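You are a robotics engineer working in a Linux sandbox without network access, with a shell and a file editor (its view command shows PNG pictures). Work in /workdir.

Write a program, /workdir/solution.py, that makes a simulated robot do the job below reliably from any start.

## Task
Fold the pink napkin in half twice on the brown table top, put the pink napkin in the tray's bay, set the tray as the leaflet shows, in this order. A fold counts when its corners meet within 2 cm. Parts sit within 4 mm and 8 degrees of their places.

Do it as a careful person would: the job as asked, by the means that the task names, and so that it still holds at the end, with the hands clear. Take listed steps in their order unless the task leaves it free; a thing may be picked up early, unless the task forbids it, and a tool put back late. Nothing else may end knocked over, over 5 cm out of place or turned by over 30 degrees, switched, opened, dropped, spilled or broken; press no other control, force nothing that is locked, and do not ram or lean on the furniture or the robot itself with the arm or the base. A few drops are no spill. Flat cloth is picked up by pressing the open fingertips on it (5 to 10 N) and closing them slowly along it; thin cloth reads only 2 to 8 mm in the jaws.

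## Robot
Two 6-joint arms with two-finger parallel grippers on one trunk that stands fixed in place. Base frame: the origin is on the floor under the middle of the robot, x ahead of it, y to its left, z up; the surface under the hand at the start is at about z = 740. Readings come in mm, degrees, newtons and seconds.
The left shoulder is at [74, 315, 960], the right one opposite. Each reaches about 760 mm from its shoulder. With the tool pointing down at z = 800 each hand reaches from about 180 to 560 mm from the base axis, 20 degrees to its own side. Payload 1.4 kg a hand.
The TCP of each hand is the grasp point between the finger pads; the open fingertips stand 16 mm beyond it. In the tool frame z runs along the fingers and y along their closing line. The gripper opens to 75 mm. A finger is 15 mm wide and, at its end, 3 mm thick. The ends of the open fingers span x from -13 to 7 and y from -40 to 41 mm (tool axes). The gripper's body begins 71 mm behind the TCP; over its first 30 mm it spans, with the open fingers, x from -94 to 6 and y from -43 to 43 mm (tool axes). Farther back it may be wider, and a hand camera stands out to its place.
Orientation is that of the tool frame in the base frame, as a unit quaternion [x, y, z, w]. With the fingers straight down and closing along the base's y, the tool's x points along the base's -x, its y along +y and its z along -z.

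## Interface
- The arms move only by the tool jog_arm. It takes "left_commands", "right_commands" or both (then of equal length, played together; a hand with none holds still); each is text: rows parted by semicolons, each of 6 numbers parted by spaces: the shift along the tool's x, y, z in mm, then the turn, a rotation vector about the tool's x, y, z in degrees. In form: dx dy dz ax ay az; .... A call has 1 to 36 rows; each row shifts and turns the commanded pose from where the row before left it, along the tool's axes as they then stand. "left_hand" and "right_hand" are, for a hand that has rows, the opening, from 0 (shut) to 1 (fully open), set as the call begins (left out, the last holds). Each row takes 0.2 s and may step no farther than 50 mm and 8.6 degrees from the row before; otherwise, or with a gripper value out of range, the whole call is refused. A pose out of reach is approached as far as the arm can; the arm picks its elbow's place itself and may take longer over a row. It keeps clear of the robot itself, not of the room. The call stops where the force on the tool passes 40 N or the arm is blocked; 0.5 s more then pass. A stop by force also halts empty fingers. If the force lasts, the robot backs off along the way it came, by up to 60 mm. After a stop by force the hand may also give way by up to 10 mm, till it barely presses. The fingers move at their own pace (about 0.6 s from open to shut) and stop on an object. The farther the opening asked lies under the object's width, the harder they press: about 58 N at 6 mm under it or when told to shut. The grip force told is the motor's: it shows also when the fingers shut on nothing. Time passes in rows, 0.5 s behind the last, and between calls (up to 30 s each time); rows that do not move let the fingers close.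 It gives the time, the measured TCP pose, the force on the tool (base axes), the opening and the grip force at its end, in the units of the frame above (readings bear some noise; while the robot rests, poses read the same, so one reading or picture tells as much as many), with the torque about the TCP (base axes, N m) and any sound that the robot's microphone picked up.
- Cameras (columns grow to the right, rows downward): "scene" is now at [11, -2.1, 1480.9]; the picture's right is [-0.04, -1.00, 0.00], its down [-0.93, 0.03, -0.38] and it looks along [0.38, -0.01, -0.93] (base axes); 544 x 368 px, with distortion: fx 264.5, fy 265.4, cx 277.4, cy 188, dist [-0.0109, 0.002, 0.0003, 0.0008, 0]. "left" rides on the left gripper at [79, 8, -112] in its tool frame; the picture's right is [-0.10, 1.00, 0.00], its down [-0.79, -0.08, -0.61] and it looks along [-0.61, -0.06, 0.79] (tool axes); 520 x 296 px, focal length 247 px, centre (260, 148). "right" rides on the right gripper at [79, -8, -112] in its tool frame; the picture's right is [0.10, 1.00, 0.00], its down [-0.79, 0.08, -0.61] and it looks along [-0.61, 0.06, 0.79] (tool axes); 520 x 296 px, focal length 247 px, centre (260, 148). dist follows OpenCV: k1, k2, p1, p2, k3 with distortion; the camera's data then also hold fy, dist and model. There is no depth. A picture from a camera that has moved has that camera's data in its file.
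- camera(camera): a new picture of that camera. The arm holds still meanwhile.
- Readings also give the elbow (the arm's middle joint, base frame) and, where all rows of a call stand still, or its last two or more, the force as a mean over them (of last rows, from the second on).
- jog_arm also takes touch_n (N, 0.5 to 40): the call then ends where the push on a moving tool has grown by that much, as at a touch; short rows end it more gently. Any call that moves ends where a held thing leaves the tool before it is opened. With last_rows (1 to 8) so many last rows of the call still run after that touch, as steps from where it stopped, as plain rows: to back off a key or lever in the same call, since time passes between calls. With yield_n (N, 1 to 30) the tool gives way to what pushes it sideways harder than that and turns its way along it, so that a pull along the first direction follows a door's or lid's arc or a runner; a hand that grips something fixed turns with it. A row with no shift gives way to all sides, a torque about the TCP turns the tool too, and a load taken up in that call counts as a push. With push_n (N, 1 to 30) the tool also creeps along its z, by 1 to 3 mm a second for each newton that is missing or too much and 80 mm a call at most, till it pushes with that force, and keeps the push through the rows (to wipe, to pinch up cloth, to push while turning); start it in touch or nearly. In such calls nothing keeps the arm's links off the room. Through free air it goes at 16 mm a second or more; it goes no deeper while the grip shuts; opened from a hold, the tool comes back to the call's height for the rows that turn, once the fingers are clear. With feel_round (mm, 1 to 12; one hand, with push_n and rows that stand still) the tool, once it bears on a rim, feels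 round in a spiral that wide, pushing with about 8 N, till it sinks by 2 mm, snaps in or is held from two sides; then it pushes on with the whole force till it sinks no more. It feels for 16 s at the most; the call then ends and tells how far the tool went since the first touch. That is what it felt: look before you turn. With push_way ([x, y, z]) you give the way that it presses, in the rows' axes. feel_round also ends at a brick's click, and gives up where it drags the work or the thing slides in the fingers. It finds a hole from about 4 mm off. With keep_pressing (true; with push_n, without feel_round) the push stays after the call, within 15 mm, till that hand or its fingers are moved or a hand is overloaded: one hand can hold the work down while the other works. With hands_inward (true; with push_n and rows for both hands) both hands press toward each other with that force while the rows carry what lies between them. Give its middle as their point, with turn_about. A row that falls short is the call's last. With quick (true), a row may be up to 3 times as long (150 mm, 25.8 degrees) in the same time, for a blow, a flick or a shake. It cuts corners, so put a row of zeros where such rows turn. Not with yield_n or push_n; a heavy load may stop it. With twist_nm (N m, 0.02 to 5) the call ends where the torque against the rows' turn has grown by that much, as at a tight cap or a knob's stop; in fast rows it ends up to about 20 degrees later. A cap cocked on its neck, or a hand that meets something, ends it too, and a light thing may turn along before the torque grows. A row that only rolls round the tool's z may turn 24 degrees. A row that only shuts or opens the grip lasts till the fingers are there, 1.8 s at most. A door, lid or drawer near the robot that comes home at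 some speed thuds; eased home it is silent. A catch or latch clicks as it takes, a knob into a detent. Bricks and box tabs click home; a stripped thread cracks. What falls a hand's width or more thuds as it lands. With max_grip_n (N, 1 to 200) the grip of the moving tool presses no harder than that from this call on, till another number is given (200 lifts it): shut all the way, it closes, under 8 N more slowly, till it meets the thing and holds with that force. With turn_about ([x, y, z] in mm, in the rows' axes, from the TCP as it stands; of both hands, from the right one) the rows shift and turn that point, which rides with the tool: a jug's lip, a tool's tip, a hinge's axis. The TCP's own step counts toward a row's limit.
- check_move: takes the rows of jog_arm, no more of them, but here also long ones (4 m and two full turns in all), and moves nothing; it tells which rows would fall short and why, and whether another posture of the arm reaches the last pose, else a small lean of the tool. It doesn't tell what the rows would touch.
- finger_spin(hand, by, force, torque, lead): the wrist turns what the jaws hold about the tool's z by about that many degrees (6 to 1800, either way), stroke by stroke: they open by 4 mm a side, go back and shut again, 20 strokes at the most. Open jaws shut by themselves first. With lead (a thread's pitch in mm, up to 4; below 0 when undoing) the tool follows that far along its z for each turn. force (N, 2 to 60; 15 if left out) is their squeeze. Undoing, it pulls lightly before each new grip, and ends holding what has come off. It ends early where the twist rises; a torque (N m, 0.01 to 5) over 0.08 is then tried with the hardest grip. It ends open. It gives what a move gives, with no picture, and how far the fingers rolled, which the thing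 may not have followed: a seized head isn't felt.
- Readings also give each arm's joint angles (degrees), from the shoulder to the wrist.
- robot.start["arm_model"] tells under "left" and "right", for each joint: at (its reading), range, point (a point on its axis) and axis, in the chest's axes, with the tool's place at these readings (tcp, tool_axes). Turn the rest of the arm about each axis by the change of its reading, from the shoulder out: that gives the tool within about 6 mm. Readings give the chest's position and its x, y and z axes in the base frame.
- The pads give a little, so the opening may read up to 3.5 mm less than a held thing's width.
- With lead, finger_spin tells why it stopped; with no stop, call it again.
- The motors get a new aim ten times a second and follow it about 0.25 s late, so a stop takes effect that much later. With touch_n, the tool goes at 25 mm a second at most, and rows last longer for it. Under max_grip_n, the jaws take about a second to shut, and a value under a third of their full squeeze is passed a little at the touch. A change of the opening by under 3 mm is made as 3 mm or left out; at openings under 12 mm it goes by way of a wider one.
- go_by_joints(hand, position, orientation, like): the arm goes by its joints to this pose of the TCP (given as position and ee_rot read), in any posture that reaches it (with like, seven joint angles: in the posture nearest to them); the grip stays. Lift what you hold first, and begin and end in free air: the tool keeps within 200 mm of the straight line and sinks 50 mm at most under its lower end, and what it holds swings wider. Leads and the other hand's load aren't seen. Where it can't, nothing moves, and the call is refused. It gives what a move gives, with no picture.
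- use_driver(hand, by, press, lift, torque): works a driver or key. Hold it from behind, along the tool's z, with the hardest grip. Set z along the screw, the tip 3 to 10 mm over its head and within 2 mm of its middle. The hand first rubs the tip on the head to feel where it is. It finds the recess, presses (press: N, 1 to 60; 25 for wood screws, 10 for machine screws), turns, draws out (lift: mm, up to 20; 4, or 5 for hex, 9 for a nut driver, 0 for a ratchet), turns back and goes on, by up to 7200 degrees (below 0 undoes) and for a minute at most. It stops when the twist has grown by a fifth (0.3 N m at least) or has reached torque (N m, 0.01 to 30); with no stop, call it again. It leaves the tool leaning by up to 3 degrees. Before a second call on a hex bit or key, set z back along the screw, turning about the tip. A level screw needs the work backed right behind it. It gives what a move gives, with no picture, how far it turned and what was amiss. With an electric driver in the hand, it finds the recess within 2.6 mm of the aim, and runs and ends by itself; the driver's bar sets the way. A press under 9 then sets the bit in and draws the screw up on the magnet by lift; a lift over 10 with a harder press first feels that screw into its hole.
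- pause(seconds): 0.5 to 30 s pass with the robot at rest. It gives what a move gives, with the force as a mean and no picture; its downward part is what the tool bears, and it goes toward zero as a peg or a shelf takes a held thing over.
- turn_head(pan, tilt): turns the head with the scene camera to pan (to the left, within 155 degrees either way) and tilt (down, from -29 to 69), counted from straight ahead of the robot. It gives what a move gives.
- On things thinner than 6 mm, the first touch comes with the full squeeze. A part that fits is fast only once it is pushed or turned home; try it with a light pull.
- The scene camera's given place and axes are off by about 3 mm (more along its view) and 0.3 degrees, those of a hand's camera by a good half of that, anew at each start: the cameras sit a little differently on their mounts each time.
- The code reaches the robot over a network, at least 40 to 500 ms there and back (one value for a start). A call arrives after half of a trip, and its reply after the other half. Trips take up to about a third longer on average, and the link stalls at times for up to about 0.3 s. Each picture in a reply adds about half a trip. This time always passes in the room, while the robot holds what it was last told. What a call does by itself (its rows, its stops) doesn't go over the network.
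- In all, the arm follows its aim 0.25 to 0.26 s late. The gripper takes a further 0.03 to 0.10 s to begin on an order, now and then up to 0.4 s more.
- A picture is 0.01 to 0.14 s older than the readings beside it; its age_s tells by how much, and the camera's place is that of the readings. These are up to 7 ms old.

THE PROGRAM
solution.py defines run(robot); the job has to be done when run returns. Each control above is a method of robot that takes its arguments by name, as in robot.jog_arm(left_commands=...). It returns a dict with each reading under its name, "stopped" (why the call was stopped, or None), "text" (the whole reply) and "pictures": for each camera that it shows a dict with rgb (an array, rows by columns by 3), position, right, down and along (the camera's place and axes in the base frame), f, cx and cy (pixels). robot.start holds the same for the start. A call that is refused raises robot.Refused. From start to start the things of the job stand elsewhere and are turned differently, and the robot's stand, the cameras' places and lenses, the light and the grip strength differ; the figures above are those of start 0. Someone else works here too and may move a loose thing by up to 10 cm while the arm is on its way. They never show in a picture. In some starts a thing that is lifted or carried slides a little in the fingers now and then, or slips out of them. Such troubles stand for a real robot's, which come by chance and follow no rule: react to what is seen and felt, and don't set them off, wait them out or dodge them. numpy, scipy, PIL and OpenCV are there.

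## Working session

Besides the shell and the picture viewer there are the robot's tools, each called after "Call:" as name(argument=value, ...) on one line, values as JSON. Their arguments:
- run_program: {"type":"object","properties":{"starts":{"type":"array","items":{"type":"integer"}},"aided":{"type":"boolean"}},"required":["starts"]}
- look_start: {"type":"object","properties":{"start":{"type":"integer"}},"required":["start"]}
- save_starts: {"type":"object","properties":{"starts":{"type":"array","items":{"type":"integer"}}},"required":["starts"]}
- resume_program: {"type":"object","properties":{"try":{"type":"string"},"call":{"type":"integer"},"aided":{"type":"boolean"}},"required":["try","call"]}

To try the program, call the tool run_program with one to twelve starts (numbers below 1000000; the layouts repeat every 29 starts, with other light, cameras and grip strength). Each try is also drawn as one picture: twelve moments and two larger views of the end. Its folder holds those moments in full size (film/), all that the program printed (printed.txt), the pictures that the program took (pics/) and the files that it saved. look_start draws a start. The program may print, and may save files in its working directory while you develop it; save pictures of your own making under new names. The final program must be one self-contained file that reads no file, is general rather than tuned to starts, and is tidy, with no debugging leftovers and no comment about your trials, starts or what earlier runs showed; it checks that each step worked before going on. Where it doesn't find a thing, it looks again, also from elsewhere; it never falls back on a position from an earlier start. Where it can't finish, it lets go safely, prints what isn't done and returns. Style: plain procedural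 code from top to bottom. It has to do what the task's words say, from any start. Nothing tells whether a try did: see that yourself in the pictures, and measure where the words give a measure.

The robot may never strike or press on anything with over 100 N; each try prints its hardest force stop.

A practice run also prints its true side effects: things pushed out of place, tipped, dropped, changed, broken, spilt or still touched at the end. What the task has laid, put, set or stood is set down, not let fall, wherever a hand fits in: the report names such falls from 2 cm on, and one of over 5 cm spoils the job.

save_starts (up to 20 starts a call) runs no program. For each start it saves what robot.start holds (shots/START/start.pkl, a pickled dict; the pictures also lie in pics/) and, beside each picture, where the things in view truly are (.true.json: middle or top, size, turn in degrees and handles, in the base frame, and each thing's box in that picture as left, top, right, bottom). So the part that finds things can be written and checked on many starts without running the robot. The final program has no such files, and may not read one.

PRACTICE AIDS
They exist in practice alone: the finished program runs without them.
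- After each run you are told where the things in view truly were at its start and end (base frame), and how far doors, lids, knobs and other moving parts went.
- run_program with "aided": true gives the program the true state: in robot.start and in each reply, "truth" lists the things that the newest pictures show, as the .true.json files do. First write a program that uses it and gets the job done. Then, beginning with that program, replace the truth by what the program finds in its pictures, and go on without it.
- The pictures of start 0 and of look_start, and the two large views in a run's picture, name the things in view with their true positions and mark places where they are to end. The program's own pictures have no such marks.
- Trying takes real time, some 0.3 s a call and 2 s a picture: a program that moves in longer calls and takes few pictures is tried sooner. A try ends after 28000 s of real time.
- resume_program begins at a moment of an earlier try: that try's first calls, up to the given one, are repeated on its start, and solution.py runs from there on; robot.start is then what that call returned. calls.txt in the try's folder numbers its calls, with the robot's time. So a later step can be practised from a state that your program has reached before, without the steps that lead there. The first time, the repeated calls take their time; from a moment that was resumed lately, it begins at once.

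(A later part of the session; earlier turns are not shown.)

```bash
cd /workdir/dev; cat src/34_find.py src/36_things.py src/38_survey.py; cat devwrap.py; cat params.py
```

```text
# ---------------------------------------------------------------- table, leaflet and tray

def cells(low, high, size):
    """The middles of a grid on the table, indexed by x and y."""
    x, y = np.meshgrid(*(np.arange(a, b + 0.01, size) for a, b in zip(low, high)), indexing='ij')
    return np.dstack([x, y, np.full_like(x, TABLE)])


def match_shape(view, image, height, shape, yaws):
    """The level pose at which the image is highest within a shape and lowest around it."""
    grid, patch = cells((100, -750), (1060, 750), 4), cells((-280, -280), (280, 280), 4)
    photo = sample(image, project(view, grid + height * UP), float(np.median(image)))
    found = []
    for yaw in yaws:
        inside, outside = shape(*np.moveaxis(carried(turn(Z, -yaw), patch)[..., :2], -1, 0))
        score = cv2.filter2D(photo, -1, inside / inside.sum() - outside / outside.sum())
        score = score[40:-40, 40:-100]
        found.append((score.max(), yaw, grid[40:-40, 40:-100].reshape(-1, 3)[score.argmax()]))
    score, yaw, point = max(found, key=lambda entry: entry[0])
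    return shift(point) @ turn(Z, yaw), score


def find_table(view, warmth):
    """The middle of the table's top. Its front face shows as well, which adds a little to it."""
    grid = cells((40, -1000), (1240, 1000), 4)
    beyond = (abs(cells(-TABLE_HALF - 20, TABLE_HALF + 20, 4)[..., :2]) - TABLE_HALF).max(-1)
    inside, outside = (beyond < 0) & (beyond > -24), beyond > 0
    photo = sample(warmth, project(view, grid), float(np.median(warmth)))
    score = cv2.filter2D(photo, -1, inside / inside.sum() - outside / outside.sum(),
                         borderType=cv2.BORDER_REPLICATE)
    return grid.reshape(-1, 3)[score.argmax()] + [6, 0, 0]


def leaflet_shape(x, y):
    """The white foot of the leaflet, whose frame lies in the middle of its front edge."""
    inside = (x > 0) & (x < 70) & (abs(y) < 205) & ((x < 20) | (abs(y) > 170))
    return inside, ((x < 0) & (x > -20) & (abs(y) < 210)) | ((x > 0) & (x < 70) & (abs(abs(y) - 255) < 25))


def tray_shape(x, y):
    beyond = np.maximum(abs(x) - TRAY_HALF[0], abs(y) - TRAY_HALF[1])
    hole = np.any([np.hypot(x - HOLE_X, y - at) < radius for at, radius in HOLES.values()], 0)
    return (beyond < 0) & ((beyond > -30) | (x > RAIL_FRONT)) & ~hole, ((beyond > 8) & (beyond < 32)) | hole


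def rail_edges():
    """Points on the edges of the rail's top in the tray's frame, and the way into the wood."""
    around, across, along = level(np.arange(0, 360, 7.5)), np.linspace(-125, 125, 50), np.linspace(70, 135, 16)
    edges = [([HOLE_X, at, 0] + radius * around, around) for at, radius in HOLES.values()]
    edges += [(np.c_[0 * across + x, across, 0 * across], [way, 0, 0])
              for x, way in ((RAIL_FRONT, 1), (TRAY_HALF[0], -1))]
    edges += [(np.c_[along, 0 * along + side * TRAY_HALF[1], 0 * along], [0, -side, 0]) for side in (1, -1)]
    return (np.vstack([points for points, _ in edges]) + RAIL_TOP * UP,
            np.vstack([np.broadcast_to(way, points.shape) for points, way in edges]))


def picture_normals(view, points, ways, tangents):
    """Unit vectors in the picture across an edge, toward the side that ways points to."""
    pixels = project(view, points)
    across = unit(project(view, points + 0.3 * tangents) - pixels)[..., ::-1] * [1, -1]
    return across * np.sign((across * (project(view, points + 0.3 * ways) - pixels)).sum(-1, keepdims=True))


def fit_tray(view, pose, blocked=None):
    """Refine the tray's pose by the edges of its rail. Also gives how many edge points agree."""
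    points, ways = rail_edges()
    image = cv2.GaussianBlur(100 * np.log(view.rgb[..., :2].mean(-1) + 10), (0, 0), 0.7)
    spread, change = np.array([8, 8, 3, 0.7, 0.7, 3]), np.zeros(6)
    pivot = shift([HOLE_X, 0, RAIL_TOP])
    scale = view.focal[0] / norm(place_of(pose @ pivot) - place_of(view.pose))

    def moved(step):
        return pose @ pivot @ step_pose(step) @ inv(pivot)

    for reach in np.maximum(np.array([10, 7, 4, 2.5, 1.5]) * scale, 1.5):
        now = moved(change)
        spots, inward = carried(now, points), ways @ now[:3, :3].T
        normals = picture_normals(view, spots, inward, np.cross(inward, UP))
        found, steep = find_edges(view, image, project(view, spots), normals, reach, blocked)
        good = steep > 2.5

        def misses(step):
            return ((project(view, carried(moved(step), points)) - found) * normals).sum(1)[good]

        change = least_squares(lambda step: soften(np.r_[misses(step), step / spread], reach / 5, 6), change).x
    return moved(change), int((abs(misses(change)) < 0.6).sum())


def levelled(pose):
    return shift([*place_of(pose)[:2], TABLE]) @ turn(Z, heading(pose[:3, 0]))


def find_fittings(view):
    """Table, leaflet and tray in a picture of the head camera."""
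    red, blue, bright = np.moveaxis(tints(view), -1, 0)
    WORLD.table = find_table(view, np.clip(red, 0.05, 0.25) - 0.1 * np.clip(bright, 4.2, 5.2))
    WORLD.leaflet, white = match_shape(view, bright - 2 * abs(red), 0, leaflet_shape, range(-24, 25, 3))
    yellow = np.maximum(red / 2 - blue, np.median((red / 2 - blue)[80:180, 140:400]))
    tray, oak = match_shape(view, yellow + 0.1 * bright, 24, tray_shape, range(-24, 25, 3))
    tray, agree = fit_tray(view, tray)
    WORLD.tray = levelled(tray)
    dbg('fittings', WORLD.table, 'leaf', pose_step(WORLD.leaflet)[[0, 1, 5]], '%.2f' % white, 'tray', pose_step(WORLD.tray)[[0, 1, 5]], '%.2f' % oak, agree)  # DEV
    return agree > 100


def find_hole(view, centre, radius):
    """Where the rim of a dark hole lies on the level of this point, and how much of it shows."""
    bright, around = cv2.GaussianBlur(view.rgb.mean(-1), (0, 0), 0.8), level(np.arange(0, 360, 3))

    def across_rim(image, centres, band):
        rings = radius + band * np.array([-1, 1])[:, None, None, None]
        return sample(image, project(view, centres[:, None] + rings * around), 1.0)

    centres = centre + cells((-14, -14), (14, 14), 1).reshape(-1, 3) - TABLE * UP
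    inside, outside = np.log(across_rim(bright, centres, 1.3) + 10)
    rise = np.clip(outside - inside, -0.4, 0.4) * (across_rim(view.hidden, centres, 1.3).max(0) == 0)
    best = rise.sum(1).argmax()
    shown = rise[best] > 0.2
    centres = centres[best] + cells((-1.5, -1.5), (1.5, 1.5), 0.1).reshape(-1, 3) - TABLE * UP
    inside, outside = across_rim(bright, centres, 0.6)
    return centres[(outside - inside)[:, shown].sum(1).argmax()], shown.mean()


# ---------------------------------------------------------------- the round things' outlines

# Circles that show on a thing, besides its foot, as (height, radius). The first is its mouth.
RINGS = {'flute': [(118, 19.3)], 'sleeve': [(44, 27.5)], 'vase': [(84, 6.3)],
         'bottle': [(184, 13.4), (130, 15.6)], 'rose': [(108, 16.5)], 'block': []}


def in_sight(view, points, but=None):
    """Whether nothing that stands on the table hides these points."""
    rays = points[:, None] + np.geomspace(3, 330, 26)[:, None] * unit(place_of(view.pose) - points)[:, None]
    gaps = [gap_to_thing(thing, rays) - 1 for thing in WORLD.things if thing is not but]
    behind = norm(rays - points[:, None], axis=-1) > norm(place_of(view.pose) - points, axis=-1)[:, None]
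    return ((np.min(gaps + [gap_to_fittings(rays) + 1], 0) > 0) | behind).all(1)


def outline(view, kind, pose):
    """Points of a thing's contour in its own frame, the ways along it and out of it, and its mouth."""
    eye = place_of(inv(pose) @ view.pose)
    z = np.arange(3, height_of(kind) - 1, 2.5)[:, None]
    radius, slope = radius_at(kind, z), (radius_at(kind, z + 2) - radius_at(kind, z - 2)) / 4
    cosine = (radius - slope * (z - eye[2]))[:, 0] / norm(eye[:2])
    parts = []
    for side in (1, -1):
        out = level(heading(eye) + side * np.degrees(np.arccos(np.clip(cosine, -1, 1))))
        parts.append(np.c_[radius * out + z * UP, slope * out + UP, out, 0 * z][abs(cosine) < 0.95])
    for index, (height, radius) in enumerate(RINGS[kind] + PROFILE[kind][:1]):
        out = level(np.linspace(0, 360, int(2.5 * radius + 12), endpoint=False))
        mouth = index == 0 and kind in ('flute', 'sleeve', 'vase')
        parts.append(np.c_[radius * out + height * UP, np.cross(UP, out), out, np.full(len(out), mouth)])
    parts = np.vstack(parts)
    rays = parts[:, None, :3] + np.geomspace(2, 150, 16)[:, None] * unit(eye - parts[:, :3])[:, None]
    parts = parts[(gap_to_thing(Record(kind=kind, pose=np.eye(4)), rays) > -0.3).all(1)]
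    return parts[:, :3], parts[:, 3:6], parts[:, 6:9], parts[:, 9] > 0


def colour_planes(view, blur):
    """The picture as planes in which a change of hue counts more than one of brightness."""
    logs = 100 * np.log(cv2.GaussianBlur(view.rgb, (0, 0), blur) + 15)
    return logs - 0.6 * logs.mean(-1, keepdims=True)


def edge_field(view, blur):
    """For each pixel, the doubled direction across its edge, as long as the edge is clear."""
    down, right = np.gradient(colour_planes(view, blur) * blur ** 0.8, axis=(0, 1))
    xx, yy, xy = ((a * b).sum(-1) for a, b in ((right, right), (down, down), (right, down)))
    return np.dstack([xx - yy, 2 * xy]) / (xx + yy + 9)[..., None] * ~view.hidden[..., None]


def seen_outline(view, thing, pose):
    points, along, out, mouth = outline(view, thing.kind, pose)
    spots = carried(pose, points)
    seen = in_sight(view, spots, thing)
    normals = picture_normals(view, spots, out @ pose[:3, :3].T, along @ pose[:3, :3].T)
    return points[seen], normals[seen], mouth[seen]


def edge_scores(view, thing, pose, candidates, blur):
    """How well the picture's edges follow the outline at each of some poses that lie near one pose."""
    points, normals, mouth = seen_outline(view, thing, pose)
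    if len(points) < 10:
        return np.zeros(len(candidates))
    doubled = np.c_[normals[:, 0] ** 2 - normals[:, 1] ** 2, 2 * normals.prod(1)]
    pixels = project(view, carried(candidates, points))
    scores = (sample(edge_field(view, blur), pixels) * doubled).sum(-1)
    if thing.kind != 'flute':
        own = np.max([likeness(view, colour) for colour, _, _ in BANDS[thing.kind]], 0) * ~view.hidden
        scores += (sample(own, pixels - 2 * normals) - sample(own, pixels + 2 * normals)) * ~mouth
    return scores @ (1.0 + mouth) / (len(points) + mouth.sum())


def nudged(pose, pivot, steps):
    """A pose turned and shifted in the frame of a pivot."""
    return pivot @ step_pose(steps) @ inv(pivot) @ pose


def fit_thing(views, thing, pose, spread, pivot):
    """The pose near this one at which a thing's outline lies on the edges of all pictures.

    spread tells how far it may be off along and about the pivot's axes. Also gives the share of
    the outline in sight that does lie on edges, which is nan where too little is in sight.
    """
    spread, change, rng = np.asarray(spread, float), np.zeros(6), np.random.default_rng(0)
    scales = [view.focal[0] / norm(place_of(pivot - view.pose)) for view in views]
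    for share in (1, 0.4, 0.15):
        steps = change + share * spread * rng.normal(0, 1, (1500, 6)) * (np.arange(1500) > 0)[:, None]
        score = np.mean([edge_scores(view, thing, nudged(pose, pivot, change), nudged(pose, pivot, steps),
                                     np.clip(0.22 * share * spread[:3].max() * scale, 0.8, 3.5))
                         for view, scale in zip(views, scales)], 0)
        change = steps[(score - 0.006 * ((steps / spread) ** 2).sum(1)).argmax()]
    for reach in (2.0, 1.2, 0.8):
        now, marks = nudged(pose, pivot, change), []
        for view, scale in zip(views, scales):
            points, normals, mouth = seen_outline(view, thing, now)
            if len(points):
                pixels, image = project(view, carried(now, points)), colour_planes(view, 0.7)
                found, steep = find_edges(view, image, pixels, normals, max(reach * scale, 1.5), rising=mouth)
                free = sample(view.hidden, pixels[None], 1.0)[0] == 0
                marks.append((view, points[free], normals[free], found[free], np.minimum(steep / 6, 1)[free]))

        def misses(step):
            return np.concatenate([[]] + [
                ((project(view, carried(nudged(pose, pivot, step), points)) - found) * normals).sum(1) * weight
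                for view, points, normals, found, weight in marks])

        change = least_squares(lambda step: soften(np.r_[misses(step), 1.5 * step / spread], 0.6, 6), change).x
    weights = np.concatenate([[]] + [mark[-1] for mark in marks])
    agree = ((abs(misses(change)) < 0.9 * weights) & (weights > 0.35)).sum()
    return nudged(pose, pivot, change), agree / len(weights) if len(weights) > 25 else np.nan


# ---------------------------------------------------------------- finding the things

# Coloured bands of the things: the tints against the table's, and from what height to what height.
BANDS = {'bottle': [((-0.44, -0.04, -0.38), 50, 122), ((0.11, -0.3, 0.0), 138, 182)],
         'sleeve': [((0.33, -0.04, -0.3), 30, 44)],
         'vase': [((-0.29, 0.22, 0.15), 12, 78)],
         'block': [((0.04, -0.18, 0.25), 25, 43)],
         'flute': [((-0.21, 0.16, -0.55), 118, 118)],
         'rose': [((0.55, 0.2, -0.15), 106, 110), ((-0.3, -0.03, -0.15), 4, 90)]}
LYING_BANDS = {**BANDS, 'sleeve': [((0.25, -0.04, 0.0), 8, 40)],
               'flute': [((-0.22, 0.17, 0.45), 12, 106)] + BANDS['flute']}
KINDS = ('bottle', 'sleeve', 'vase', 'block', 'flute', 'flute', 'rose')


def table_cells(size):
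    return cells(WORLD.table[:2] - TABLE_HALF + 12, WORLD.table[:2] + TABLE_HALF - 12, size).reshape(-1, 3)


def likeness(view, colour):
    """How much each pixel has this colour, from 0 for the table's own colour to 1."""
    if not hasattr(view, 'tints'):
        spots = table_cells(12)
        pixels = project(view, spots[gap_to_fittings(spots + 5 * UP) > 10])[None]
        bare = sample(view.hidden | napkin_mask(view), pixels, 1.0)[0] == 0
        view.tints = tints(view)
        if bare.sum() > 12:
            WORLD.wood[view.camera] = np.median(sample(view.tints, pixels)[0][bare], 0)
        view.tints -= WORLD.wood.get(view.camera, WORLD.wood['scene'])
    weights = np.array([1, 1, 0.3])
    return np.clip(1.2 - 1.3 * norm((view.tints - colour) * weights, axis=-1) / norm(colour * weights), 0, 1)


def colour_scores(views, kind, poses):
    """How well the pictures show a thing's colours at each pose, and other colours beside it."""
    axes, total = poses[:, None, :3, 2], 0
    bands = (BANDS if poses[0, 2, 2] > 0.8 else LYING_BANDS)[kind]
    for colour, low, high in bands:
        z = np.linspace(low, high, int((high - low) / 16) + 1 + (high > low))[:, None]
        middles, radius, found, seen = place_of(poses)[:, None] + z * axes, radius_at(kind, z), 0, 0
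        for view in views:
            side = unit(np.cross(axes, place_of(view.pose) - middles))
            ways = np.array([0 * side, side, -side, np.cross(side, axes), np.cross(axes, side)])
            inside = project(view, middles + 0.55 * radius * ways)
            beside = project(view, middles + (radius + 7) * ways[1:3])
            image = likeness(view, colour) * ~view.hidden
            weight = 1 - sample(view.hidden, inside, 1.0).mean(0)
            found += (sample(image, inside).mean(0) - 0.8 * weight * sample(image, beside).mean(0)).mean(1)
            seen += weight.mean(1)
        total += found / (seen + 0.3)
    return total / len(bands)


def lying_pose(kind, point, yaw, along=0.5):
    """A thing on its side with its top toward a heading and this share of its length over a point."""
    slope = 7.0 if kind == 'rose' else 0.0
    rest = 9.5 if kind == 'rose' else max(radius for _, radius in PROFILE[kind])
    middle = point + (0.5 - along) * height_of(kind) * level(yaw) + rest * UP
    return shift(middle) @ turn(Z, yaw) @ turn(Y, 90 - slope) @ shift([0, 0, -height_of(kind) / 2])


def lying_candidates(views, kind, spots):
    """Poses on the side that have the first coloured band where that colour shows most."""
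    colour, low, high = LYING_BANDS[kind][0]
    along = (low + high) / 2 / height_of(kind)
    lifted = spots + radius_at(kind, (low + high) / 2) * UP
    shown = sum(sample(likeness(view, colour) * ~view.hidden, project(view, lifted)) for view in views)
    spots = spots[np.argsort(-shown)[:250]]
    return np.concatenate([lying_pose(kind, spots, yaw, along) for yaw in np.arange(0.0, 360, 6)])


def surface_points(thing):
    heights = np.linspace(0, height_of(thing.kind), int(height_of(thing.kind) / 12) + 2)[:, None, None]
    return carried(thing.pose, radius_at(thing.kind, heights) * level(np.arange(0, 360, 30)) + heights * UP)


def hide(view, things):
    """The view with these things masked."""
    slices = [rings[k:k + 2].reshape(-1, 3) for rings in map(surface_points, things) for k in range(len(rings) - 1)]
    return Record(**{**vars(view), 'hidden': view.hidden | covered(view, slices, 1)})


def middle_of(thing):
    return place_of(thing.pose @ shift([0, 0, height_of(thing.kind) / 2]))


def upright(thing):
    return thing.pose[2, 2] > 0.8


def loose_things():
    return [thing for thing in WORLD.things if thing.seat is None]


def forget(thing):
    WORLD.things = [other for other in WORLD.things if other is not thing]


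def refit(views, thing, off=7):
    """Fit a thing that rests on the table or, less evenly, on the tray. Gives how well its outline agrees."""
    rough = ground_at(surface_points(thing)).any()
    spread = [off, off, 2 + 4 * rough, 0.5 + 4 * rough, 0.5 + 4 * rough, 0.5 if upright(thing) else 5]
    pose, agree = fit_thing(views, thing, thing.pose, spread, shift(middle_of(thing)))
    if agree > 0.3:
        thing.pose = pose
    return agree


def search(views, kind, spots):
    """The thing that the pictures show best. One that has been upset may lie on its side."""
    choices = [] if kind == 'rose' else [shift(spots)]
    if kind == 'rose' or (WORLD.surveyed and kind != 'block'):
        choices.append(lying_candidates(views, kind, spots))
    found = []
    for poses in choices:
        scores = colour_scores(views, kind, poses)
        thing = Record(kind=kind, pose=poses[scores.argmax()], score=scores.max(), seat=None, agree=0, shown=0)
        if kind != 'block':
            thing.agree = np.nan_to_num(refit(views, thing))
        found.append(thing)
    return max(found, key=lambda thing: thing.score + thing.agree)


def find_things(views, known):
    """Add what is missing to the things known, the clearest first. Gives whether all were seen."""
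    WORLD.things, kinds, views = list(known), list(KINDS), [hide(view, known) for view in views]
    for thing in known:
        kinds.remove(thing.kind)
    for kind in kinds:
        spots = table_cells(4)
        if WORLD.surveyed and kind != 'block':
            spots += ground_at(spots)[:, None] * UP
        above = spots + (20 if WORLD.surveyed else 10) * UP
        gaps = [gap_to_fittings(above)] + [gap_to_thing(thing, above) for thing in WORLD.things]
        thing = search(views, kind, spots[np.min(gaps, 0) > (-4 if kind == 'rose' else 4)])
        if thing.score > (0.4 if upright(thing) else 0.2):
            WORLD.things.append(thing)
            views = [hide(view, [thing]) for view in views]
    return len(WORLD.things) == len(KINDS)


def showing(view, thing):
    """How well a picture shows a thing at or just beside its place."""
    beside = cells((-8, -8), (8, 8), 4).reshape(-1, 3) - TABLE * UP
    return colour_scores([view], thing.kind, shift(beside) @ thing.pose).max()


def find_tray_again(scene):
    tray, agree = fit_tray(scene, WORLD.tray, hide(scene, WORLD.things).hidden)
    if agree > 70:
        WORLD.tray = levelled(tray)
    else:
        find_fittings(scene)
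    for thing in WORLD.things:
        if thing.seat is not None:
            thing.pose = WORLD.tray @ thing.seat


def tours(known):
    """Lists of (target, yaw, pitch) for closer looks: at what has been found anew, then all over."""
    if known and len(WORLD.things) == len(KINDS):
        yield [(middle_of(thing), yaw, pitch) for thing in WORLD.things[len(known):]
               for yaw, pitch in ((0, -10), (50, 25), (-50, 25))]
    for stops in (((-250, 355, 0, -10), (0, 335, 0, 0), (-170, 5, 0, 0)),
                  ((-130, 315, 50, 20), (-130, 235, -50, 20)),
                  ((-100, -250, 0, 10), (-100, -350, 45, 25))):
        yield [(WORLD.table + [x, y, 30], yaw, pitch) for x, y, yaw, pitch in stops]


def survey(anew=False):
    """Look whether all stands where it was, and find what does not from several sides."""
    park_both()
    scene = look('scene')
    find_tray_again(scene)
    known = [thing for thing in WORLD.things
             if thing.seat is not None or (not anew and showing(scene, thing) > 0.5 * thing.shown - 0.05)]
    if len(known) < len(KINDS):
        dbg('survey lost', *['%s %.2f/%.2f' % (t.kind[:2], showing(scene, t), t.shown) for t in WORLD.things if known and not any(t is k for k in known)])  # DEV
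        views = [scene]
        find_things(views, known)
        for tour in tours(known):
            for target, yaw, pitch in tour:
                hand = 'left' if target[1] > WORLD.table[1] - 150 else 'right'
                views += filter(None, [peek(hand, target, yaw, pitch, distance=400, slant=24)])
            park_both()
            if find_things(views, known):
                break
        tell_things()  # DEV
    WORLD.surveyed = True
    for thing in WORLD.things:
        thing.shown = showing(scene, thing)

# ================= DEV
import pickle, time, copy, traceback
np.set_printoptions(precision=1,suppress=True,linewidth=170)
class Stop(Exception): pass
STOP=99;START=None
LOG=[];TRUTH={};LASTT=[]
class Proxy:
    def __init__(s,r):
        s.r=r;s.start=r.start;s.Refused=r.Refused;s.n=0;s.note('start',{},dict(r.start))
    def note(s,name,kw,r):
        r={k:v for k,v in r.items()}
        if 'clock' in r: s.last=r
        if r.get('truth'): LASTT[:]=r['truth']
        for t in r.get('truth') or []:
            k=t['name'].split()[-1];c=t.get('centre',t.get('top'))
            if k=='flute':
                ks=[q for q in ('flute','flute2') if q in TRUTH]
                d=[norm(np.subtract(TRUTH[q]['centre'],c)) for q in ks]
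                k=ks[int(np.argmin(d))] if d and (min(d)<60 or len(d)==2) else ('flute2' if d else 'flute')
            TRUTH[k]=t
        LOG.append((name,kw,r,copy.deepcopy(ARM)))
    def __getattr__(s,name):
        def f(**kw):
            s.n+=1
            try: r=getattr(s.r,name)(**kw)
            except s.Refused as e:
                s.n-=1;LOG.append((name,kw,{'refused':str(e)},None));dbg('REFUSED',name,str(e)[:150]);raise
            s.note(name,kw,r)
            if r.get('stopped'): dbg('STOPPED',r['stopped'],{k:v for k,v in kw.items() if 'comm' not in k})
            return r
        return f
DBG=[]
def dbg(*a):
    DBG.append('#%d t%.0f '%(WORLD.robot.n,WORLD.robot.last['clock'])+' '.join(('%.1f'%x if isinstance(x,float) else str(x)) for x in a))
def checkpoint(tag):
    if START is not None and isinstance(tag,int) and tag<=START: return
    w={k:v for k,v in vars(WORLD).items() if k!='robot'}
    pickle.dump((WORLD.robot.n,ARM,w,TRUTH),open('ck_%s.pkl'%tag,'wb'));dbg('CHECKPOINT',tag)
    if tag in (1,2,3,4,10): r4('NAP%d'%tag)
    if tag==STOP: look('scene');raise Stop()
def truth_world():
    WORLD.things=[]
    for k,t in TRUTH.items():
        kind=k.rstrip('2');c=np.array(t.get('centre',t.get('top')))
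        if kind in PROFILE:
            WORLD.things.append(Record(kind=kind,pose=shift(c)@turn(Z,t['yaw'])@turn(Y,t['tilt'])@shift([0,0,-height_of(kind)/2])))
        if kind=='tray': WORLD.tray=shift([*c[:2],TABLE])@turn(Z,t['yaw']+90)
        if kind=='leaflet': WORLD.leaflet=shift([*c[:2],TABLE])@turn(Z,t['yaw']+90)@shift([-96,0,0])
_run=globals().get('run')
def run(robot):
    WORLD.robot=Proxy(robot)
    if START is not None:
        global get_ready,persist
        _persist=persist;n=[0]
        def get_ready(): restore()
        def persist(a,*k):
            n[0]+=1
            if n[0]>START: return _persist(a,*k)
    try: (globals().get('body') or _run)(WORLD.robot)
    except Stop: pass
    except Exception: dbg('EXC',*[l.strip()[:110] for l in traceback.format_exc().split('\n') if l.strip() and not set(l.strip())<=set('~^')][-3:])
    finally:
        pickle.dump(LOG,open('log.pkl','wb'));open('dbg.txt','w').write('\n'.join(DBG)+'\n')
LAYOUT={(603,378):0,(278,215):1,(583,229):2,(562,297):3,(503,307):4,(424,164):5,(528,261):6,(493,328):7,(749,272):8,(621,155):9,(356,279):10,(326,409):11,(502,239):12,(342,347):13,(661,153):14,(300,249):15,(758,259):16,(437,183):17,(525,255):18,(363,192):19,(657,259):20,(432,391):21,(733,363):22,(296,235):23,(618,318):24,(591,390):25,(444,197):26,(335,436):27,(672,304):28}
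def layout():
    c=TRUTH['bottle']['centre'][:2];return LAYOUT[min(LAYOUT,key=lambda k:norm(np.subtract(k,c)))]
def nap(tag=''):
    t=TRUTH['napkin'];c=np.array(t['own_corners']);dbg(tag,'NAP',c.astype(int).tolist(),'top',t['top_z'],'open',t['lies_open']);return c
def restore():
    import base64
    st=WORLD.robot.start;cks=[pickle.loads(base64.b64decode(c)) for c in CK]
    n,arm,w,t=min(cks,key=lambda c:sum(norm(place_of(chain(h,c[1][h].joints)[-1])-st[h+'_position']) for h in SIDE) if 'left_position' in st else 0)
    for a in arm.values():
        pass
    ARM.update(arm);vars(WORLD).update(w);TRUTH.update(t);WORLD.robot.n=n
def gaps(tag=''):
    T=nap(tag);d=norm(T[:,None,:2]-T[None,:,:2],axis=-1);dbg('GAPS',d[np.triu_indices(4,1)].round())
def C(): return np.array(TRUTH['napkin']['own_corners']) if AIDED() else np.zeros((4,3))
def r4(tag):
    if not AIDED(): return dbg(tag,[ARM[h].width for h in SIDE])
    c=C();r=c-c[0];d=norm(c[:,None]-c[None],axis=-1)
    s=('c3',r[3].astype(int),'c1',r[1].astype(int),'c2-c1',(c[2]-c[1]).astype(int)) if d.max()>100 else ('x',r[:,0].astype(int),'y',r[:,1].astype(int),'z',r[:,2].astype(int),'MAX',d.max())
    dbg(tag,'c0',c[0].astype(int),*s,'top',TRUTH['napkin']['top_z']-740,[ARM[h].width for h in SIDE])

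def true_c(kind,near):
    c=[t for t in LASTT if t['name'].split()[-1]==kind]
    return min(c,key=lambda t:norm(np.subtract(t['centre'],near))) if c else None
def tell_left(thing,pose,agree,seat):
    t=true_c(thing.kind,middle_of(thing)) if AIDED() else None
    o=['left',thing.kind,'%.2f'%agree,I(place_of(thing.pose-pose))]
    if t is not None: o+=['true',I(np.array(t['centre'])-middle_of(Record(kind=thing.kind,pose=pose))),'t%d'%t['tilt']]
    dbg(*o)
def AIDED(): return bool(TRUTH)
def tell_things():
    o=[]
    for t in WORLD.things:
        if t.seat is None:
            c=middle_of(t);d=min([norm((np.array(u['centre'])-c)[:2]) for k,u in TRUTH.items() if k.rstrip('2')==t.kind],default=-1)
            o.append('%s%s %d/%d %s'%(t.kind[:2],'' if upright(t) else '_',100*t.score,100*t.agree,('%d'%d if d<9 else '!!%d'%d)))
    dbg(len(WORLD.things),' | '.join(o))
def show_plan(thing,p):
    dbg('plan',p.hand,thing.kind,'h%d p%d w%d'%(p.grip[2,3],round(np.degrees(np.arccos(-p.grip[2,2]))),p.width),I(place_of(p.take)[:2]),'to',I(place_of(p.goal)[:2]),'room %d'%p.room)
def true_hole(step):
    T=TRUTH['tray'];return place_of(shift([*T['centre'][:2],TABLE])@turn(Z,T['yaw']+90)@shift([HOLE_X,HOLES[step.hole][0],8+step.rim]))
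def true_rel(step):
    est=load_pose('right');h=height_of(step.kind)/2
    t=true_c(step.kind,place_of(est)+h*UP)
    if t is None: return np.full(3,99.),-1
    return np.array(t['centre'])-h*est[:3,2]-true_hole(step),t['tilt']
def I(v): return ','.join('%d'%round(x) for x in v)
def tell_aim(step,mouth,ahead):
    if not AIDED(): return
    rel,tilt=true_rel(step);dbg('AIM err',I(foot('right')-mouth-step.beyond*ahead-rel),'t%d'%tilt)
def tell_depth(tag,step,mouth,aim=None):
    o='%s %d'%(tag,mouth[2]-foot('right')[2])
    if aim is not None: o+='[%s]'%I((foot('right')-place_of(aim))[:2])
    if AIDED() and LOOKS:
        look('right');rel,tilt=true_rel(step);o+='(%s t%d)'%(I(rel),tilt)
    dbg('D',o)
LOOKS=False
LOOKS=False
def VAR(): return [((34,10),(34,10)),((28,0),(34,0)),((34,18),(42,16))][LAY[0] if LAY else LAY.append(ORDER.index(layout())%3) or LAY[0]]
ORDER=[0,1,2,3,4,5,10,12,15,18,19,20]
LAY=[]
_cp=checkpoint
def checkpoint(t):
    VAR();_cp(t)
```

```bash
cd /workdir/runs; ls -d 069*; for s in 146 2 4; do d=$(ls -d 069*_${s} 069*start${s} 2>/dev/null | head -1); echo "== $s $d"; done; ls 069* | head -30
```

```text
069_start0
069_start12
069_start146
069_start148
069_start150
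069_start155
069_start160
069_start164
069_start18
069_start2
069_start20
069_start4
== 146 069_start146
== 2 069_start2
== 4 069_start4
069_start0:
calls.txt
ck_0.pkl
ck_1.pkl
ck_10.pkl
ck_2.pkl
ck_3.pkl
ck_4.pkl
ck_5.pkl
ck_6.pkl
ck_7.pkl
ck_8.pkl
ck_9.pkl
dbg.txt
film
film.png
log.pkl
pics
printed.txt
solution.py

069_start12:
calls.txt
ck_0.pkl
ck_1.pkl
ck_2.pkl
ck_3.pkl
ck_4.pkl
ck_5.pkl
dbg.txt
```

```bash
cd /workdir/runs; for s in 4 12; do echo "== $s"; awk '/CHECKPOINT 4/{f=1} f' 069_start$s/dbg.txt | grep -v lags | cut -c1-150 | head -120; done
```

```text
== 4
#169 t403 CHECKPOINT 4
#169 t403 NAP4 c0 [ 538 -241  749] x [ 0 11 11 -1] y [  0 -31 -29   2] z [0 0 6 0] MAX 35.1 top 34.0 [0.0, 15.6]
#174 t414 plan left sleeve h40 p30 w75 381,263 to 436,-61 room 22
#176 t421 confirm 0.50 [ 4.5 -2.3 -3.6]
#180 t429 gripped 59.2 of 60.6
#184 t437   load 0.81 1 [ 1.3 -2.3  0.6] tilt [-0.2  0.2]
#185 t439 STOPPED stopped in row 5 (left hand): the held thing left the tool; the commanded pose is now the measured one {}
#185 t439 MISHAP stopped in row 5 (left hand): the held thing left the tool; the commanded pose is now the measured one
#186 t440 MISHAP the sleeve has slipped out
#192 t452 survey lost
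#200 t472 7 bo 54/49 3 | sl 65/43 6 | va 71/72 3 | bl 76/0 2 | fl 89/56 7 | fl 83/53 3 | ro_ 61/53 8
#201 t472 plan right sleeve h40 p30 w75 413,-45 to 602,-299 room 34
#203 t506 confirm 0.70 [ 4.1  9.7 -3.7]
#207 t514 gripped 59.5 of 60.6
#211 t524   load 0.73 1 [1.2 0.3 2.1] tilt [ 0.2 -0.3]
#211 t524   hole 0.43 [ 2.  -1.4  0. ]
#211 t524 AIM err 5,1,-6 t0
#219 t534 D touch 6
#222 t537   load 0.87 1 [-0.6 -0.2  0.8] tilt [-0.1  0.1]
#222 t537   hole 0.49 [-1.2  2.8  0. ]
#222 t537 AIM err -1,-1,2 t0
#223 t540   run up [-0.5 -1.   0.7]
#224 t543   run up [-0.3  0.1  0.9]
#231 t550 D low 3[0,0]
#232 t556 D wob 7[-2,-1]
#237 t561 D low 15[-1,-1]
#242 t568 left sleeve 0.97 6,0,-6 true 1,5,0 t0
#242 t568 CHECKPOINT 5
#245 t573 plan left bottle h154 p20 w51 498,304 to 411,-61 room 59
#247 t576 confirm 0.57 [ 0.  -0.9 -0.2]
#250 t584 gripped 25.2 of 27.2
#255 t592   load 0.77 1 [ 3.7 -3.6 -4.4] tilt [-0.7  0.4]
#267 t607 left bottle 0.76 -1,5,1 true 1,8,0 t0
#270 t613 plan right bottle h154 p30 w51 408,-58 to 601,-299 room 100
#272 t617 confirm 0.72 [-3.7 -2.   0.2]
#275 t624 gripped 25.5 of 27.2
#277 t627 STOPPED stopped in row 2 (right hand): the held thing left the tool; the commanded pose is now the measured one {}
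#277 t627 MISHAP the bottle has slipped out
#283 t637 survey lost
#291 t658 7 va 71/72 3 | bl 76/0 2 | fl 89/56 7 | fl 83/53 3 | ro_ 61/53 8 | bo 58/46 6
#292 t658 plan right bottle h154 p30 w51 386,-71 to 601,-299 room 89
#294 t672 confirm 0.74 [ 1.1 -2.4  1. ]
#298 t680 gripped 25.5 of 27.2
#304 t691   holder right nan [0. 0. 0.]
#309 t700   watch 0.76 [ -4.  -14.4 -12.9]
#309 t700   load 0.56 1 [ 2.8 -0.7  0.1] tilt [-1.6  0.3]
#309 t700   holder left 0.10 [6.4 4.  1.3]
#309 t700 MISHAP the place for the bottle is not to be seen
#310 t704 MISHAP the right hand finds no way
#311 t727 MISHAP the right hand finds no way
#312 t753 MISHAP the right hand finds no way
== 12
#180 t447 CHECKPOINT 4
#180 t447 NAP4 c0 [ 534 -271  751] x [ 0 -9  9  6] y [  0 -23 -42  -4] z [ 0  0 -2 -2] MAX 43.0 top 62.0 [0.0, 15.4]
#185 t459 plan left sleeve h43 p55 w75 743,194 to 436,-104 room 17
#187 t469 confirm 0.87 [11.   8.6 -0.1]
#194 t480 gripped 60.0 of 60.6
#200 t491   load 0.72 1 [ 4.5 -1.2  2.8] tilt [-1.5  0.7]
#214 t508 left sleeve 0.96 3,-3,0 true -9,2,0 t0
#217 t515 plan right sleeve h40 p30 w75 436,-110 to 605,-343 room 35
#219 t522 confirm 0.13 [0. 0. 0.]
#219 t522 MISHAP the sleeve is not where it was
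#225 t532 survey lost sl 0.00/inf
#233 t555 7 bo 54/43 3 | va 69/65 1 | bl 70/0 5 | fl 79/54 4 | fl 76/56 2 | ro_ 45/33 5 | sl 62/41 5
#234 t555 plan right sleeve h40 p30 w75 359,-97 to 605,-343 room 33
#236 t565 confirm 0.40 [-1.7 -0.6 -1.6]
#242 t575 gripped 59.8 of 60.6
#247 t586   load 0.69 1 [ 7.6 -0.  -3. ] tilt [-0.4 -0.8]
#247 t586   hole 0.53 [ 5.  -2.4  0. ]
#247 t586 AIM err 2,0,-3 t1
#253 t593 D touch -2
#256 t596   load 0.74 1 [ 0.9  0.  -0.8] tilt [ 0.1 -0.2]
#256 t596   hole 0.45 [ 0.3  1.6 -0. ]
#256 t596 AIM err 6,2,-7 t1
#257 t598   run up [ 2.1 -1.1  4.4]
#258 t601   run up [-0.6  0.5  1.3]
#264 t607 D low 2[0,0]
#265 t613 D wob 1[-2,-1]
#268 t616   load 0.76 1 [ 2.8 -0.1 -4.8] tilt [-1.2  0.6]
#268 t616   hole 0.49 [1.3 0.2 0. ]
#268 t616 AIM err 5,1,-7 t1
#269 t619   run up [-1.8  0.1  1.8]
#270 t622   run up [0.9 0.5 2.8]
#277 t629 D low 2[-1,1]
#278 t635 D wob 7[-8,1]
#281 t638 D low 8[0,0]
#282 t645 D wob 7[-5,0]
#285 t648   load 0.78 1 [0.1 0.1 0.3] tilt [ 0.  -0.1]
#285 t648   hole 0.45 [ 0.2 -0.1  0. ]
#285 t648 AIM err 5,2,-7 t0
#286 t651   run up [0.5 1.2 2.8]
#287 t654   run up [-1.4 -1.5  1.1]
#288 t656   run up [ 0.4  1.2 -0.1]
#297 t665 D low 7[-1,1]
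#298 t672 D wob 7[-5,-1]
#301 t675   load 0.72 1 [ 0.8 -0.1  0.2] tilt [ 0.4 -0. ]
#301 t675   hole 0.45 [ 1.1  0.6 -0. ]
#301 t675 AIM err 4,1,-8 t1
#306 t681 D touch -2
#310 t685   load 0.74 1 [-0.1  0.1 -0.6] tilt [ 0.1 -0. ]
#310 t685   hole 0.41 [-1.6 -1.4  0. ]
#310 t685 AIM err 9,2,-11 t0
#311 t688   run up [-0.3  1.5 -5. ]
#312 t690   run up [-0.4 -1.6 -3.1]
#313 t693   run up [-1.4  1.3 -2.4]
#314 t696   run up [-0.3 -0.4 -2.1]
#322 t704 D low 10[-1,-1]
#323 t710 D wob 10[-2,0]
#327 t714   load 0.75 1 [-0.2 -0.   0.1] tilt [ 0.4 -0. ]
#327 t714   hole 0.39 [0.2 0.8 0. ]
#327 t714 AIM err 9,2,-11 t1
#328 t718   run up [3.2 0.6 4.2]
#329 t720   run up [-0.  -1.7  2.3]
#330 t723   run up [-1.1  0.7  0.8]
#340 t733 D low 10[2,1]
#341 t739 D wob 10[-5,0]
#344 t742   load 0.73 1 [-0.2 -0.3 -0.1] tilt [-0.1  0.2]
#344 t742   hole 0.42 [ 0.  -1.4  0. ]
#344 t742 AIM err 9,2,-10 t0
#345 t745   run up [-1.7  0.5 -1.4]
#346 t748   run up [-0.4  0.2  0.1]
#355 t757 D low 10[2,0]
#356 t764 D wob 10[-3,2]
#358 t767 MISHAP the sleeve does not go in
#361 t775   load 0.76 1 [-0.2 -0.1  1.1] tilt [ 0.  -0.1]
#372 t788 left sleeve 0.78 2,2,-5 true -6,-2,0 t0
#378 t799 survey lost
#386 t820 7 bo 54/44 3 | sl 59/45 4 | va 69/73 1 | bl 69/0 6 | fl 76/50 4 | fl 74/58 2 | ro_ 43/31 5
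#387 t820 plan right sleeve h40 p30 w75 431,-108 to 604,-343 room 34
#390 t850 confirm 0.82 [ 5.5  6.1 -3.9]
#394 t858 gripped 59.1 of 60.6
#396 t865 STOPPED stopped in row 12 (right hand): the held thing left the tool; the commanded pose is now the measured one {}
#396 t865 MISHAP the sleeve has slipped out
#402 t875 survey lost
#410 t896 7 bo 54/44 3 | va 69/73 1 | bl 69/0 6 | fl 76/50 4 | fl 74/58 2 | ro_ 43/31 5 | sl 57/40 6
#411 t896 plan right sleeve h40 p30 w75 516,-150 to 604,-343 room 39
#416 t909 confirm 0.45 [-3.1  0.  -2.6]
#419 t916 gripped 59.8 of 60.6
#421 t919 STOPPED stopped in row 2 (right hand): the held thing left the tool; the commanded pose is now the measured one {}
#421 t919 MISHAP the sleeve has slipped out
#427 t930 survey lost
#435 t951 7 bo 54/47 1 | sl 61/47 4 | va 68/69 1 | bl 68/0 6 | fl 76/52 4 | fl 75/61 2 | ro_ 45/37 4
#436 t951 plan right sleeve h40 p30 w75 516,-148 to 604,-343 room 35
#439 t980 confirm 0.73 [ 6.4  4.2 -4.2]
#442 t987 gripped 59.1 of 60.6
#447 t997   load 0.80 1 [ 1.1 -0.1  3.5] tilt [-0.7 -0.1]
#447 t997   hole 0.48 [ 4.7 -2.5  0. ]
#447 t997 AIM err 4,0,-3 t0
#456 t1007 D touch 3
#459 t1010   load 0.80 1 [ 0.2  0.1 -0.4] tilt [ 0.1 -0.2]
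#459 t1010   hole 0.50 [ 0.2  2.3 -0. ]
#459 t1010 AIM err 0,0,0 t1
#460 t1013   run up [ 0.9 -2.4  4.7]
#461 t1016   run up [-0.6  0.5  3.9]
#470 t1025 D low 4[0,-1]
#471 t1031 D wob 5[0,-1]
#474 t1034   load 0.80 1 [-0.6 -0.2  0.2] tilt [ 1.  -0.1]
#474 t1034   hole 0.51 [ 0.4 -2.3  0. ]
#474 t1034 AIM err -1,0,1 t2
#475 t1037   run up [-2.1  2.4  0.8]
#476 t1040   run up [-0.7 -0.   1.7]
#490 t1054 D low 18[-1,0]
#495 t1060 left sleeve 0.92 7,-1,-4 true -1,0,0 t0
#495 t1060 CHECKPOINT 5
#498 t1066 plan left bottle h154 p20 w51 498,241 to 411,-104 room 93
#500 t1070 confirm 0.66 [-5.1  2.9 -0.9]
#503 t1077 gripped 25.3 of 27.2
#509 t1087   load 0.66 1 [11.  -9.8 -3.7] tilt [-3.1  3.9]
#520 t1102 left bottle nan 0,0,0 true -4,-1,0 t0
#523 t1108 plan right bottle h154 p30 w51 408,-106 to 605,-343 room 100
#526 t1114 confirm 0.65 [-5.3 -2.8  0.9]
#529 t1121 gripped 25.5 of 27.2
```

```bash
cd /workdir/runs; awk '/#529 /{f=1} f' 069_start12/dbg.txt | grep -v lags | cut -c1-150 | head -40;  for s in 150 164; do echo "== $s"; awk '/CHECKPOINT 7/{f=1} f' 069_start$s/dbg.txt | grep -v 'lags\|run up' | cut -c1-130 | head -70; done
```

```text
#529 t1121 gripped 25.5 of 27.2
#534 t1131   holder right nan [0. 0. 0.]
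#541 t1142   watch 0.83 [ 19.  -16.5  -2.2]
#541 t1142   load 0.51 1 [ 4.  -2.7 -2.4] tilt [-0.9  0.2]
#541 t1142   holder left 0.91 [ 1.7 -3.5  3.6]
#541 t1142 AIM err -3,2,-2 t1
#541 t1142 MISHAP the bottle has swung too far in the fingers
#542 t1146 MISHAP the right hand finds no way
#543 t1160 MISHAP the right hand finds no way
#544 t1176 MISHAP the right hand finds no way
#545 t1195 MISHAP the right hand finds no way
== 150
#447 t907 CHECKPOINT 7
#450 t914 plan left rose h59 p83 w29 278,409 to 295,-71 room 15
#452 t918 confirm 0.50 [-5.7  0.5 -0.3]
#461 t931 gripped 4.5 of 5.4
#466 t943   load 0.73 1 [ 0.6  3.  -0.7] tilt [ 58.3 -30.6]
#475 t956 left rose 0.68 -1,0,0 true -12,-3,0 t83
#478 t963 plan right rose h106 p55 w50 384,-124 to 512,-413 room 17
#480 t968 confirm 0.58 [-6.   3.   0.1]
#494 t986 gripped 29.9 of 26.7
#499 t1000   holder right nan [0.5 2.  0.2]
#504 t1010   watch 0.59 [ 5.1 -1.1  1.6]
#504 t1010   load 0.74 1 [ 1.5 -0.4  0.7] tilt [-0.3  0.2]
#504 t1010   holder left 0.90 [ 1.8 -1.1  1.6]
#504 t1010 AIM err -2,3,2 t1
#540 t1057 D low 67[2,0]
#541 t1063 D wob 66[2,-2]
#545 t1069   watch 0.74 [3.3 0.1 0.6]
#545 t1069   load 0.81 1 [-1.9  0.1  0.1] tilt [ 1.1 -0.2]
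#545 t1069   holder left 0.86 [-0.4 -1.9  0.6]
#545 t1069 AIM err -2,3,2 t2
#579 t1110 D low 67[-1,1]
#580 t1117 D wob 67[-2,0]
#584 t1122   watch 0.75 [5.3 0.4 0.6]
#584 t1122   load 0.82 1 [-0.4 -0.2  0.1] tilt [ 0.5 -0.2]
#584 t1122   holder left 0.80 [-0.9 -1.1 -0.2]
#584 t1122 AIM err 0,3,2 t2
#618 t1165 D low 68[-1,-1]
#619 t1172 D wob 68[-1,0]
#623 t1177   watch 0.77 [5.1 0.3 0.8]
#623 t1177   load 0.81 1 [-1.   0.3  0.5] tilt [ 0.1 -0.1]
#623 t1177   holder left 0.77 [ 0.3 -0.2 -0.2]
#623 t1177 AIM err 1,2,3 t1
#655 t1219 D low 67[-2,2]
#656 t1225 D wob 67[-3,-1]
#661 t1232   watch 0.73 [ 5.2  0.3 -0. ]
#661 t1232   load 0.80 1 [-0.  -0.1  0.6] tilt [ 0.3 -0.1]
#661 t1232   holder left 0.80 [1.  0.1 1.1]
#661 t1232 AIM err 1,2,2 t1
#695 t1275 D low 67[1,-2]
#696 t1282 D wob 67[0,-1]
#701 t1288   watch 0.69 [ 2.5 -0.6 -0.5]
#701 t1288   load 0.75 1 [-1.   0.5 -0.1] tilt [ 0.7 -0.1]
#701 t1288   holder left 0.90 [2.  0.3 0.3]
#701 t1288 AIM err -1,3,2 t2
#735 t1330 D low 68[4,0]
#736 t1336 D wob 67[3,-2]
#740 t1342   watch 0.75 [3.8 0.3 0.3]
#740 t1342   load 0.77 1 [-0.3 -0.8 -0.1] tilt [ 0.3 -0.1]
#740 t1342   holder left 0.85 [ 0.4  0.  -0.3]
#740 t1342 AIM err 0,2,1 t1
#775 t1386 D low 68[1,-2]
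#776 t1393 D wob 67[-2,-1]
#780 t1398   watch 0.90 [5.7 0.6 0.3]
#780 t1398   load 0.80 1 [-1.2  1.1 -0.1] tilt [0.2 0.1]
#780 t1398   holder left 0.89 [-1.2 -1.  -0.5]
#780 t1398 AIM err 0,2,2 t1
#812 t1438 D low 67[0,-1]
#813 t1444 D wob 67[0,-2]
#817 t1452 MISHAP the rose does not go in
#817 t1452 MISHAP the right hand finds no way
#817 t1452 MISHAP the right hand finds no way
#817 t1452 MISHAP the right hand finds no way
#817 t1452 MISHAP the right hand finds no way
== 164
#392 t869 CHECKPOINT 7
#395 t875 plan left rose h24 p98 w18 339,357 to 295,-122 room 0
#398 t881 confirm 0.64 [-0.2  2.4 -0.3]
#408 t896 gripped 4.3 of 5.4
#413 t910   load 0.69 1 [ 2.7  0.8 -0.5] tilt [ 58.6 -30.2]
#425 t927 left rose 0.61 1,-5,-1 true -7,-2,0 t83
#428 t934 plan right rose h106 p55 w50 386,-180 to 502,-465 room 16
#430 t938 confirm 0.61 [-11.9   2.1  -0.1]
#444 t958 gripped 29.9 of 26.7
#448 t971   holder right nan [0. 0. 0.]
#453 t980   watch 0.88 [ 8.8 -0.6  6.6]
#453 t980   load 0.85 1 [1.6 1.9 0.7] tilt [-1.1 -0.8]
#453 t980   holder left 0.87 [2.2 0.3 0.2]
#453 t980 AIM err -1,-1,0 t2
#487 t1022 D low 68[2,-2]
#488 t1029 D wob 68[0,-2]
#492 t1035   watch 0.92 [ 7.2 -0.7  7.1]
#492 t1035   load 0.87 1 [-1.   3.3  0.1] tilt [ 0.9 -1.9]
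#492 t1035   holder left 0.87 [ 0.9 -0.1 -0.7]
#492 t1035 AIM err -2,0,1 t3
#524 t1074 D low 68[2,-1]
#525 t1080 D wob 67[0,-1]
#530 t1087   watch 0.92 [7.8 0.5 6.4]
#530 t1087   load 0.86 1 [-0.6  0.7  0. ] tilt [ 0.6 -0.6]
#530 t1087   holder left 0.90 [-0.7 -1.4  0.5]
#530 t1087 AIM err -1,-1,1 t2
#562 t1128 D low 68[-3,-1]
#563 t1135 D wob 69[-2,-1]
#567 t1140   watch 0.88 [8.8 0.9 6.2]
#567 t1140   load 0.86 1 [ 0.2  0.5 -0.1] tilt [ 0.4 -0.2]
#567 t1140   holder left 0.93 [ 0.8 -0.4  0.2]
#567 t1140 AIM err -2,-2,1 t2
#598 t1178 D low 69[-2,-2]
#599 t1185 D wob 69[-2,-2]
#603 t1191   watch 0.78 [6.5 2.4 0. ]
#603 t1191   load 0.80 1 [-1.2  0.7  2.8] tilt [ 0.5 -0.2]
#603 t1191   holder left 0.90 [ 1.3 -2.3  5.9]
#603 t1191 AIM err -2,1,-3 t1
#636 t1233 D low 72[-4,0]
#637 t1240 D wob 72[-3,0]
#641 t1246   watch 0.92 [6.5 0.9 3.6]
#641 t1246   load 0.88 1 [-0.8  0.5  0.2] tilt [ 1.1 -0.6]
#641 t1246   holder left 0.93 [-0.3  0.4 -3.7]
#641 t1246 AIM err 0,-1,1 t2
#674 t1290 D low 68[0,0]
#675 t1296 D wob 68[-1,0]
#679 t1302   watch 0.92 [8.2 1.6 3.7]
#679 t1302   load 0.84 1 [-0.2  0.5  0.2] tilt [ 0.5 -0.1]
#679 t1302   holder left 0.90 [ 0.2 -0.6  0.2]
#679 t1302 AIM err -1,-2,1 t2
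#712 t1347 D low 68[-1,3]
#713 t1353 D wob 69[-1,2]
#717 t1359   watch 0.79 [5.9 1.6 0.2]
#717 t1359   load 0.83 1 [ 0.2  0.1 -0.5] tilt [ 0.1 -0.2]
#717 t1359   holder left 0.88 [ 2.3 -0.4  3.2]
#717 t1359 AIM err -1,0,-3 t1
#750 t1400 D low 72[-1,2]
#751 t1406 D wob 73[-1,2]
#753 t1412 MISHAP the rose does not go in
#753 t1412 MISHAP the right hand finds no way
#753 t1412 MISHAP the right hand finds no way
#753 t1412 MISHAP the right hand finds no way
#753 t1412 MISHAP the right hand finds no way
```

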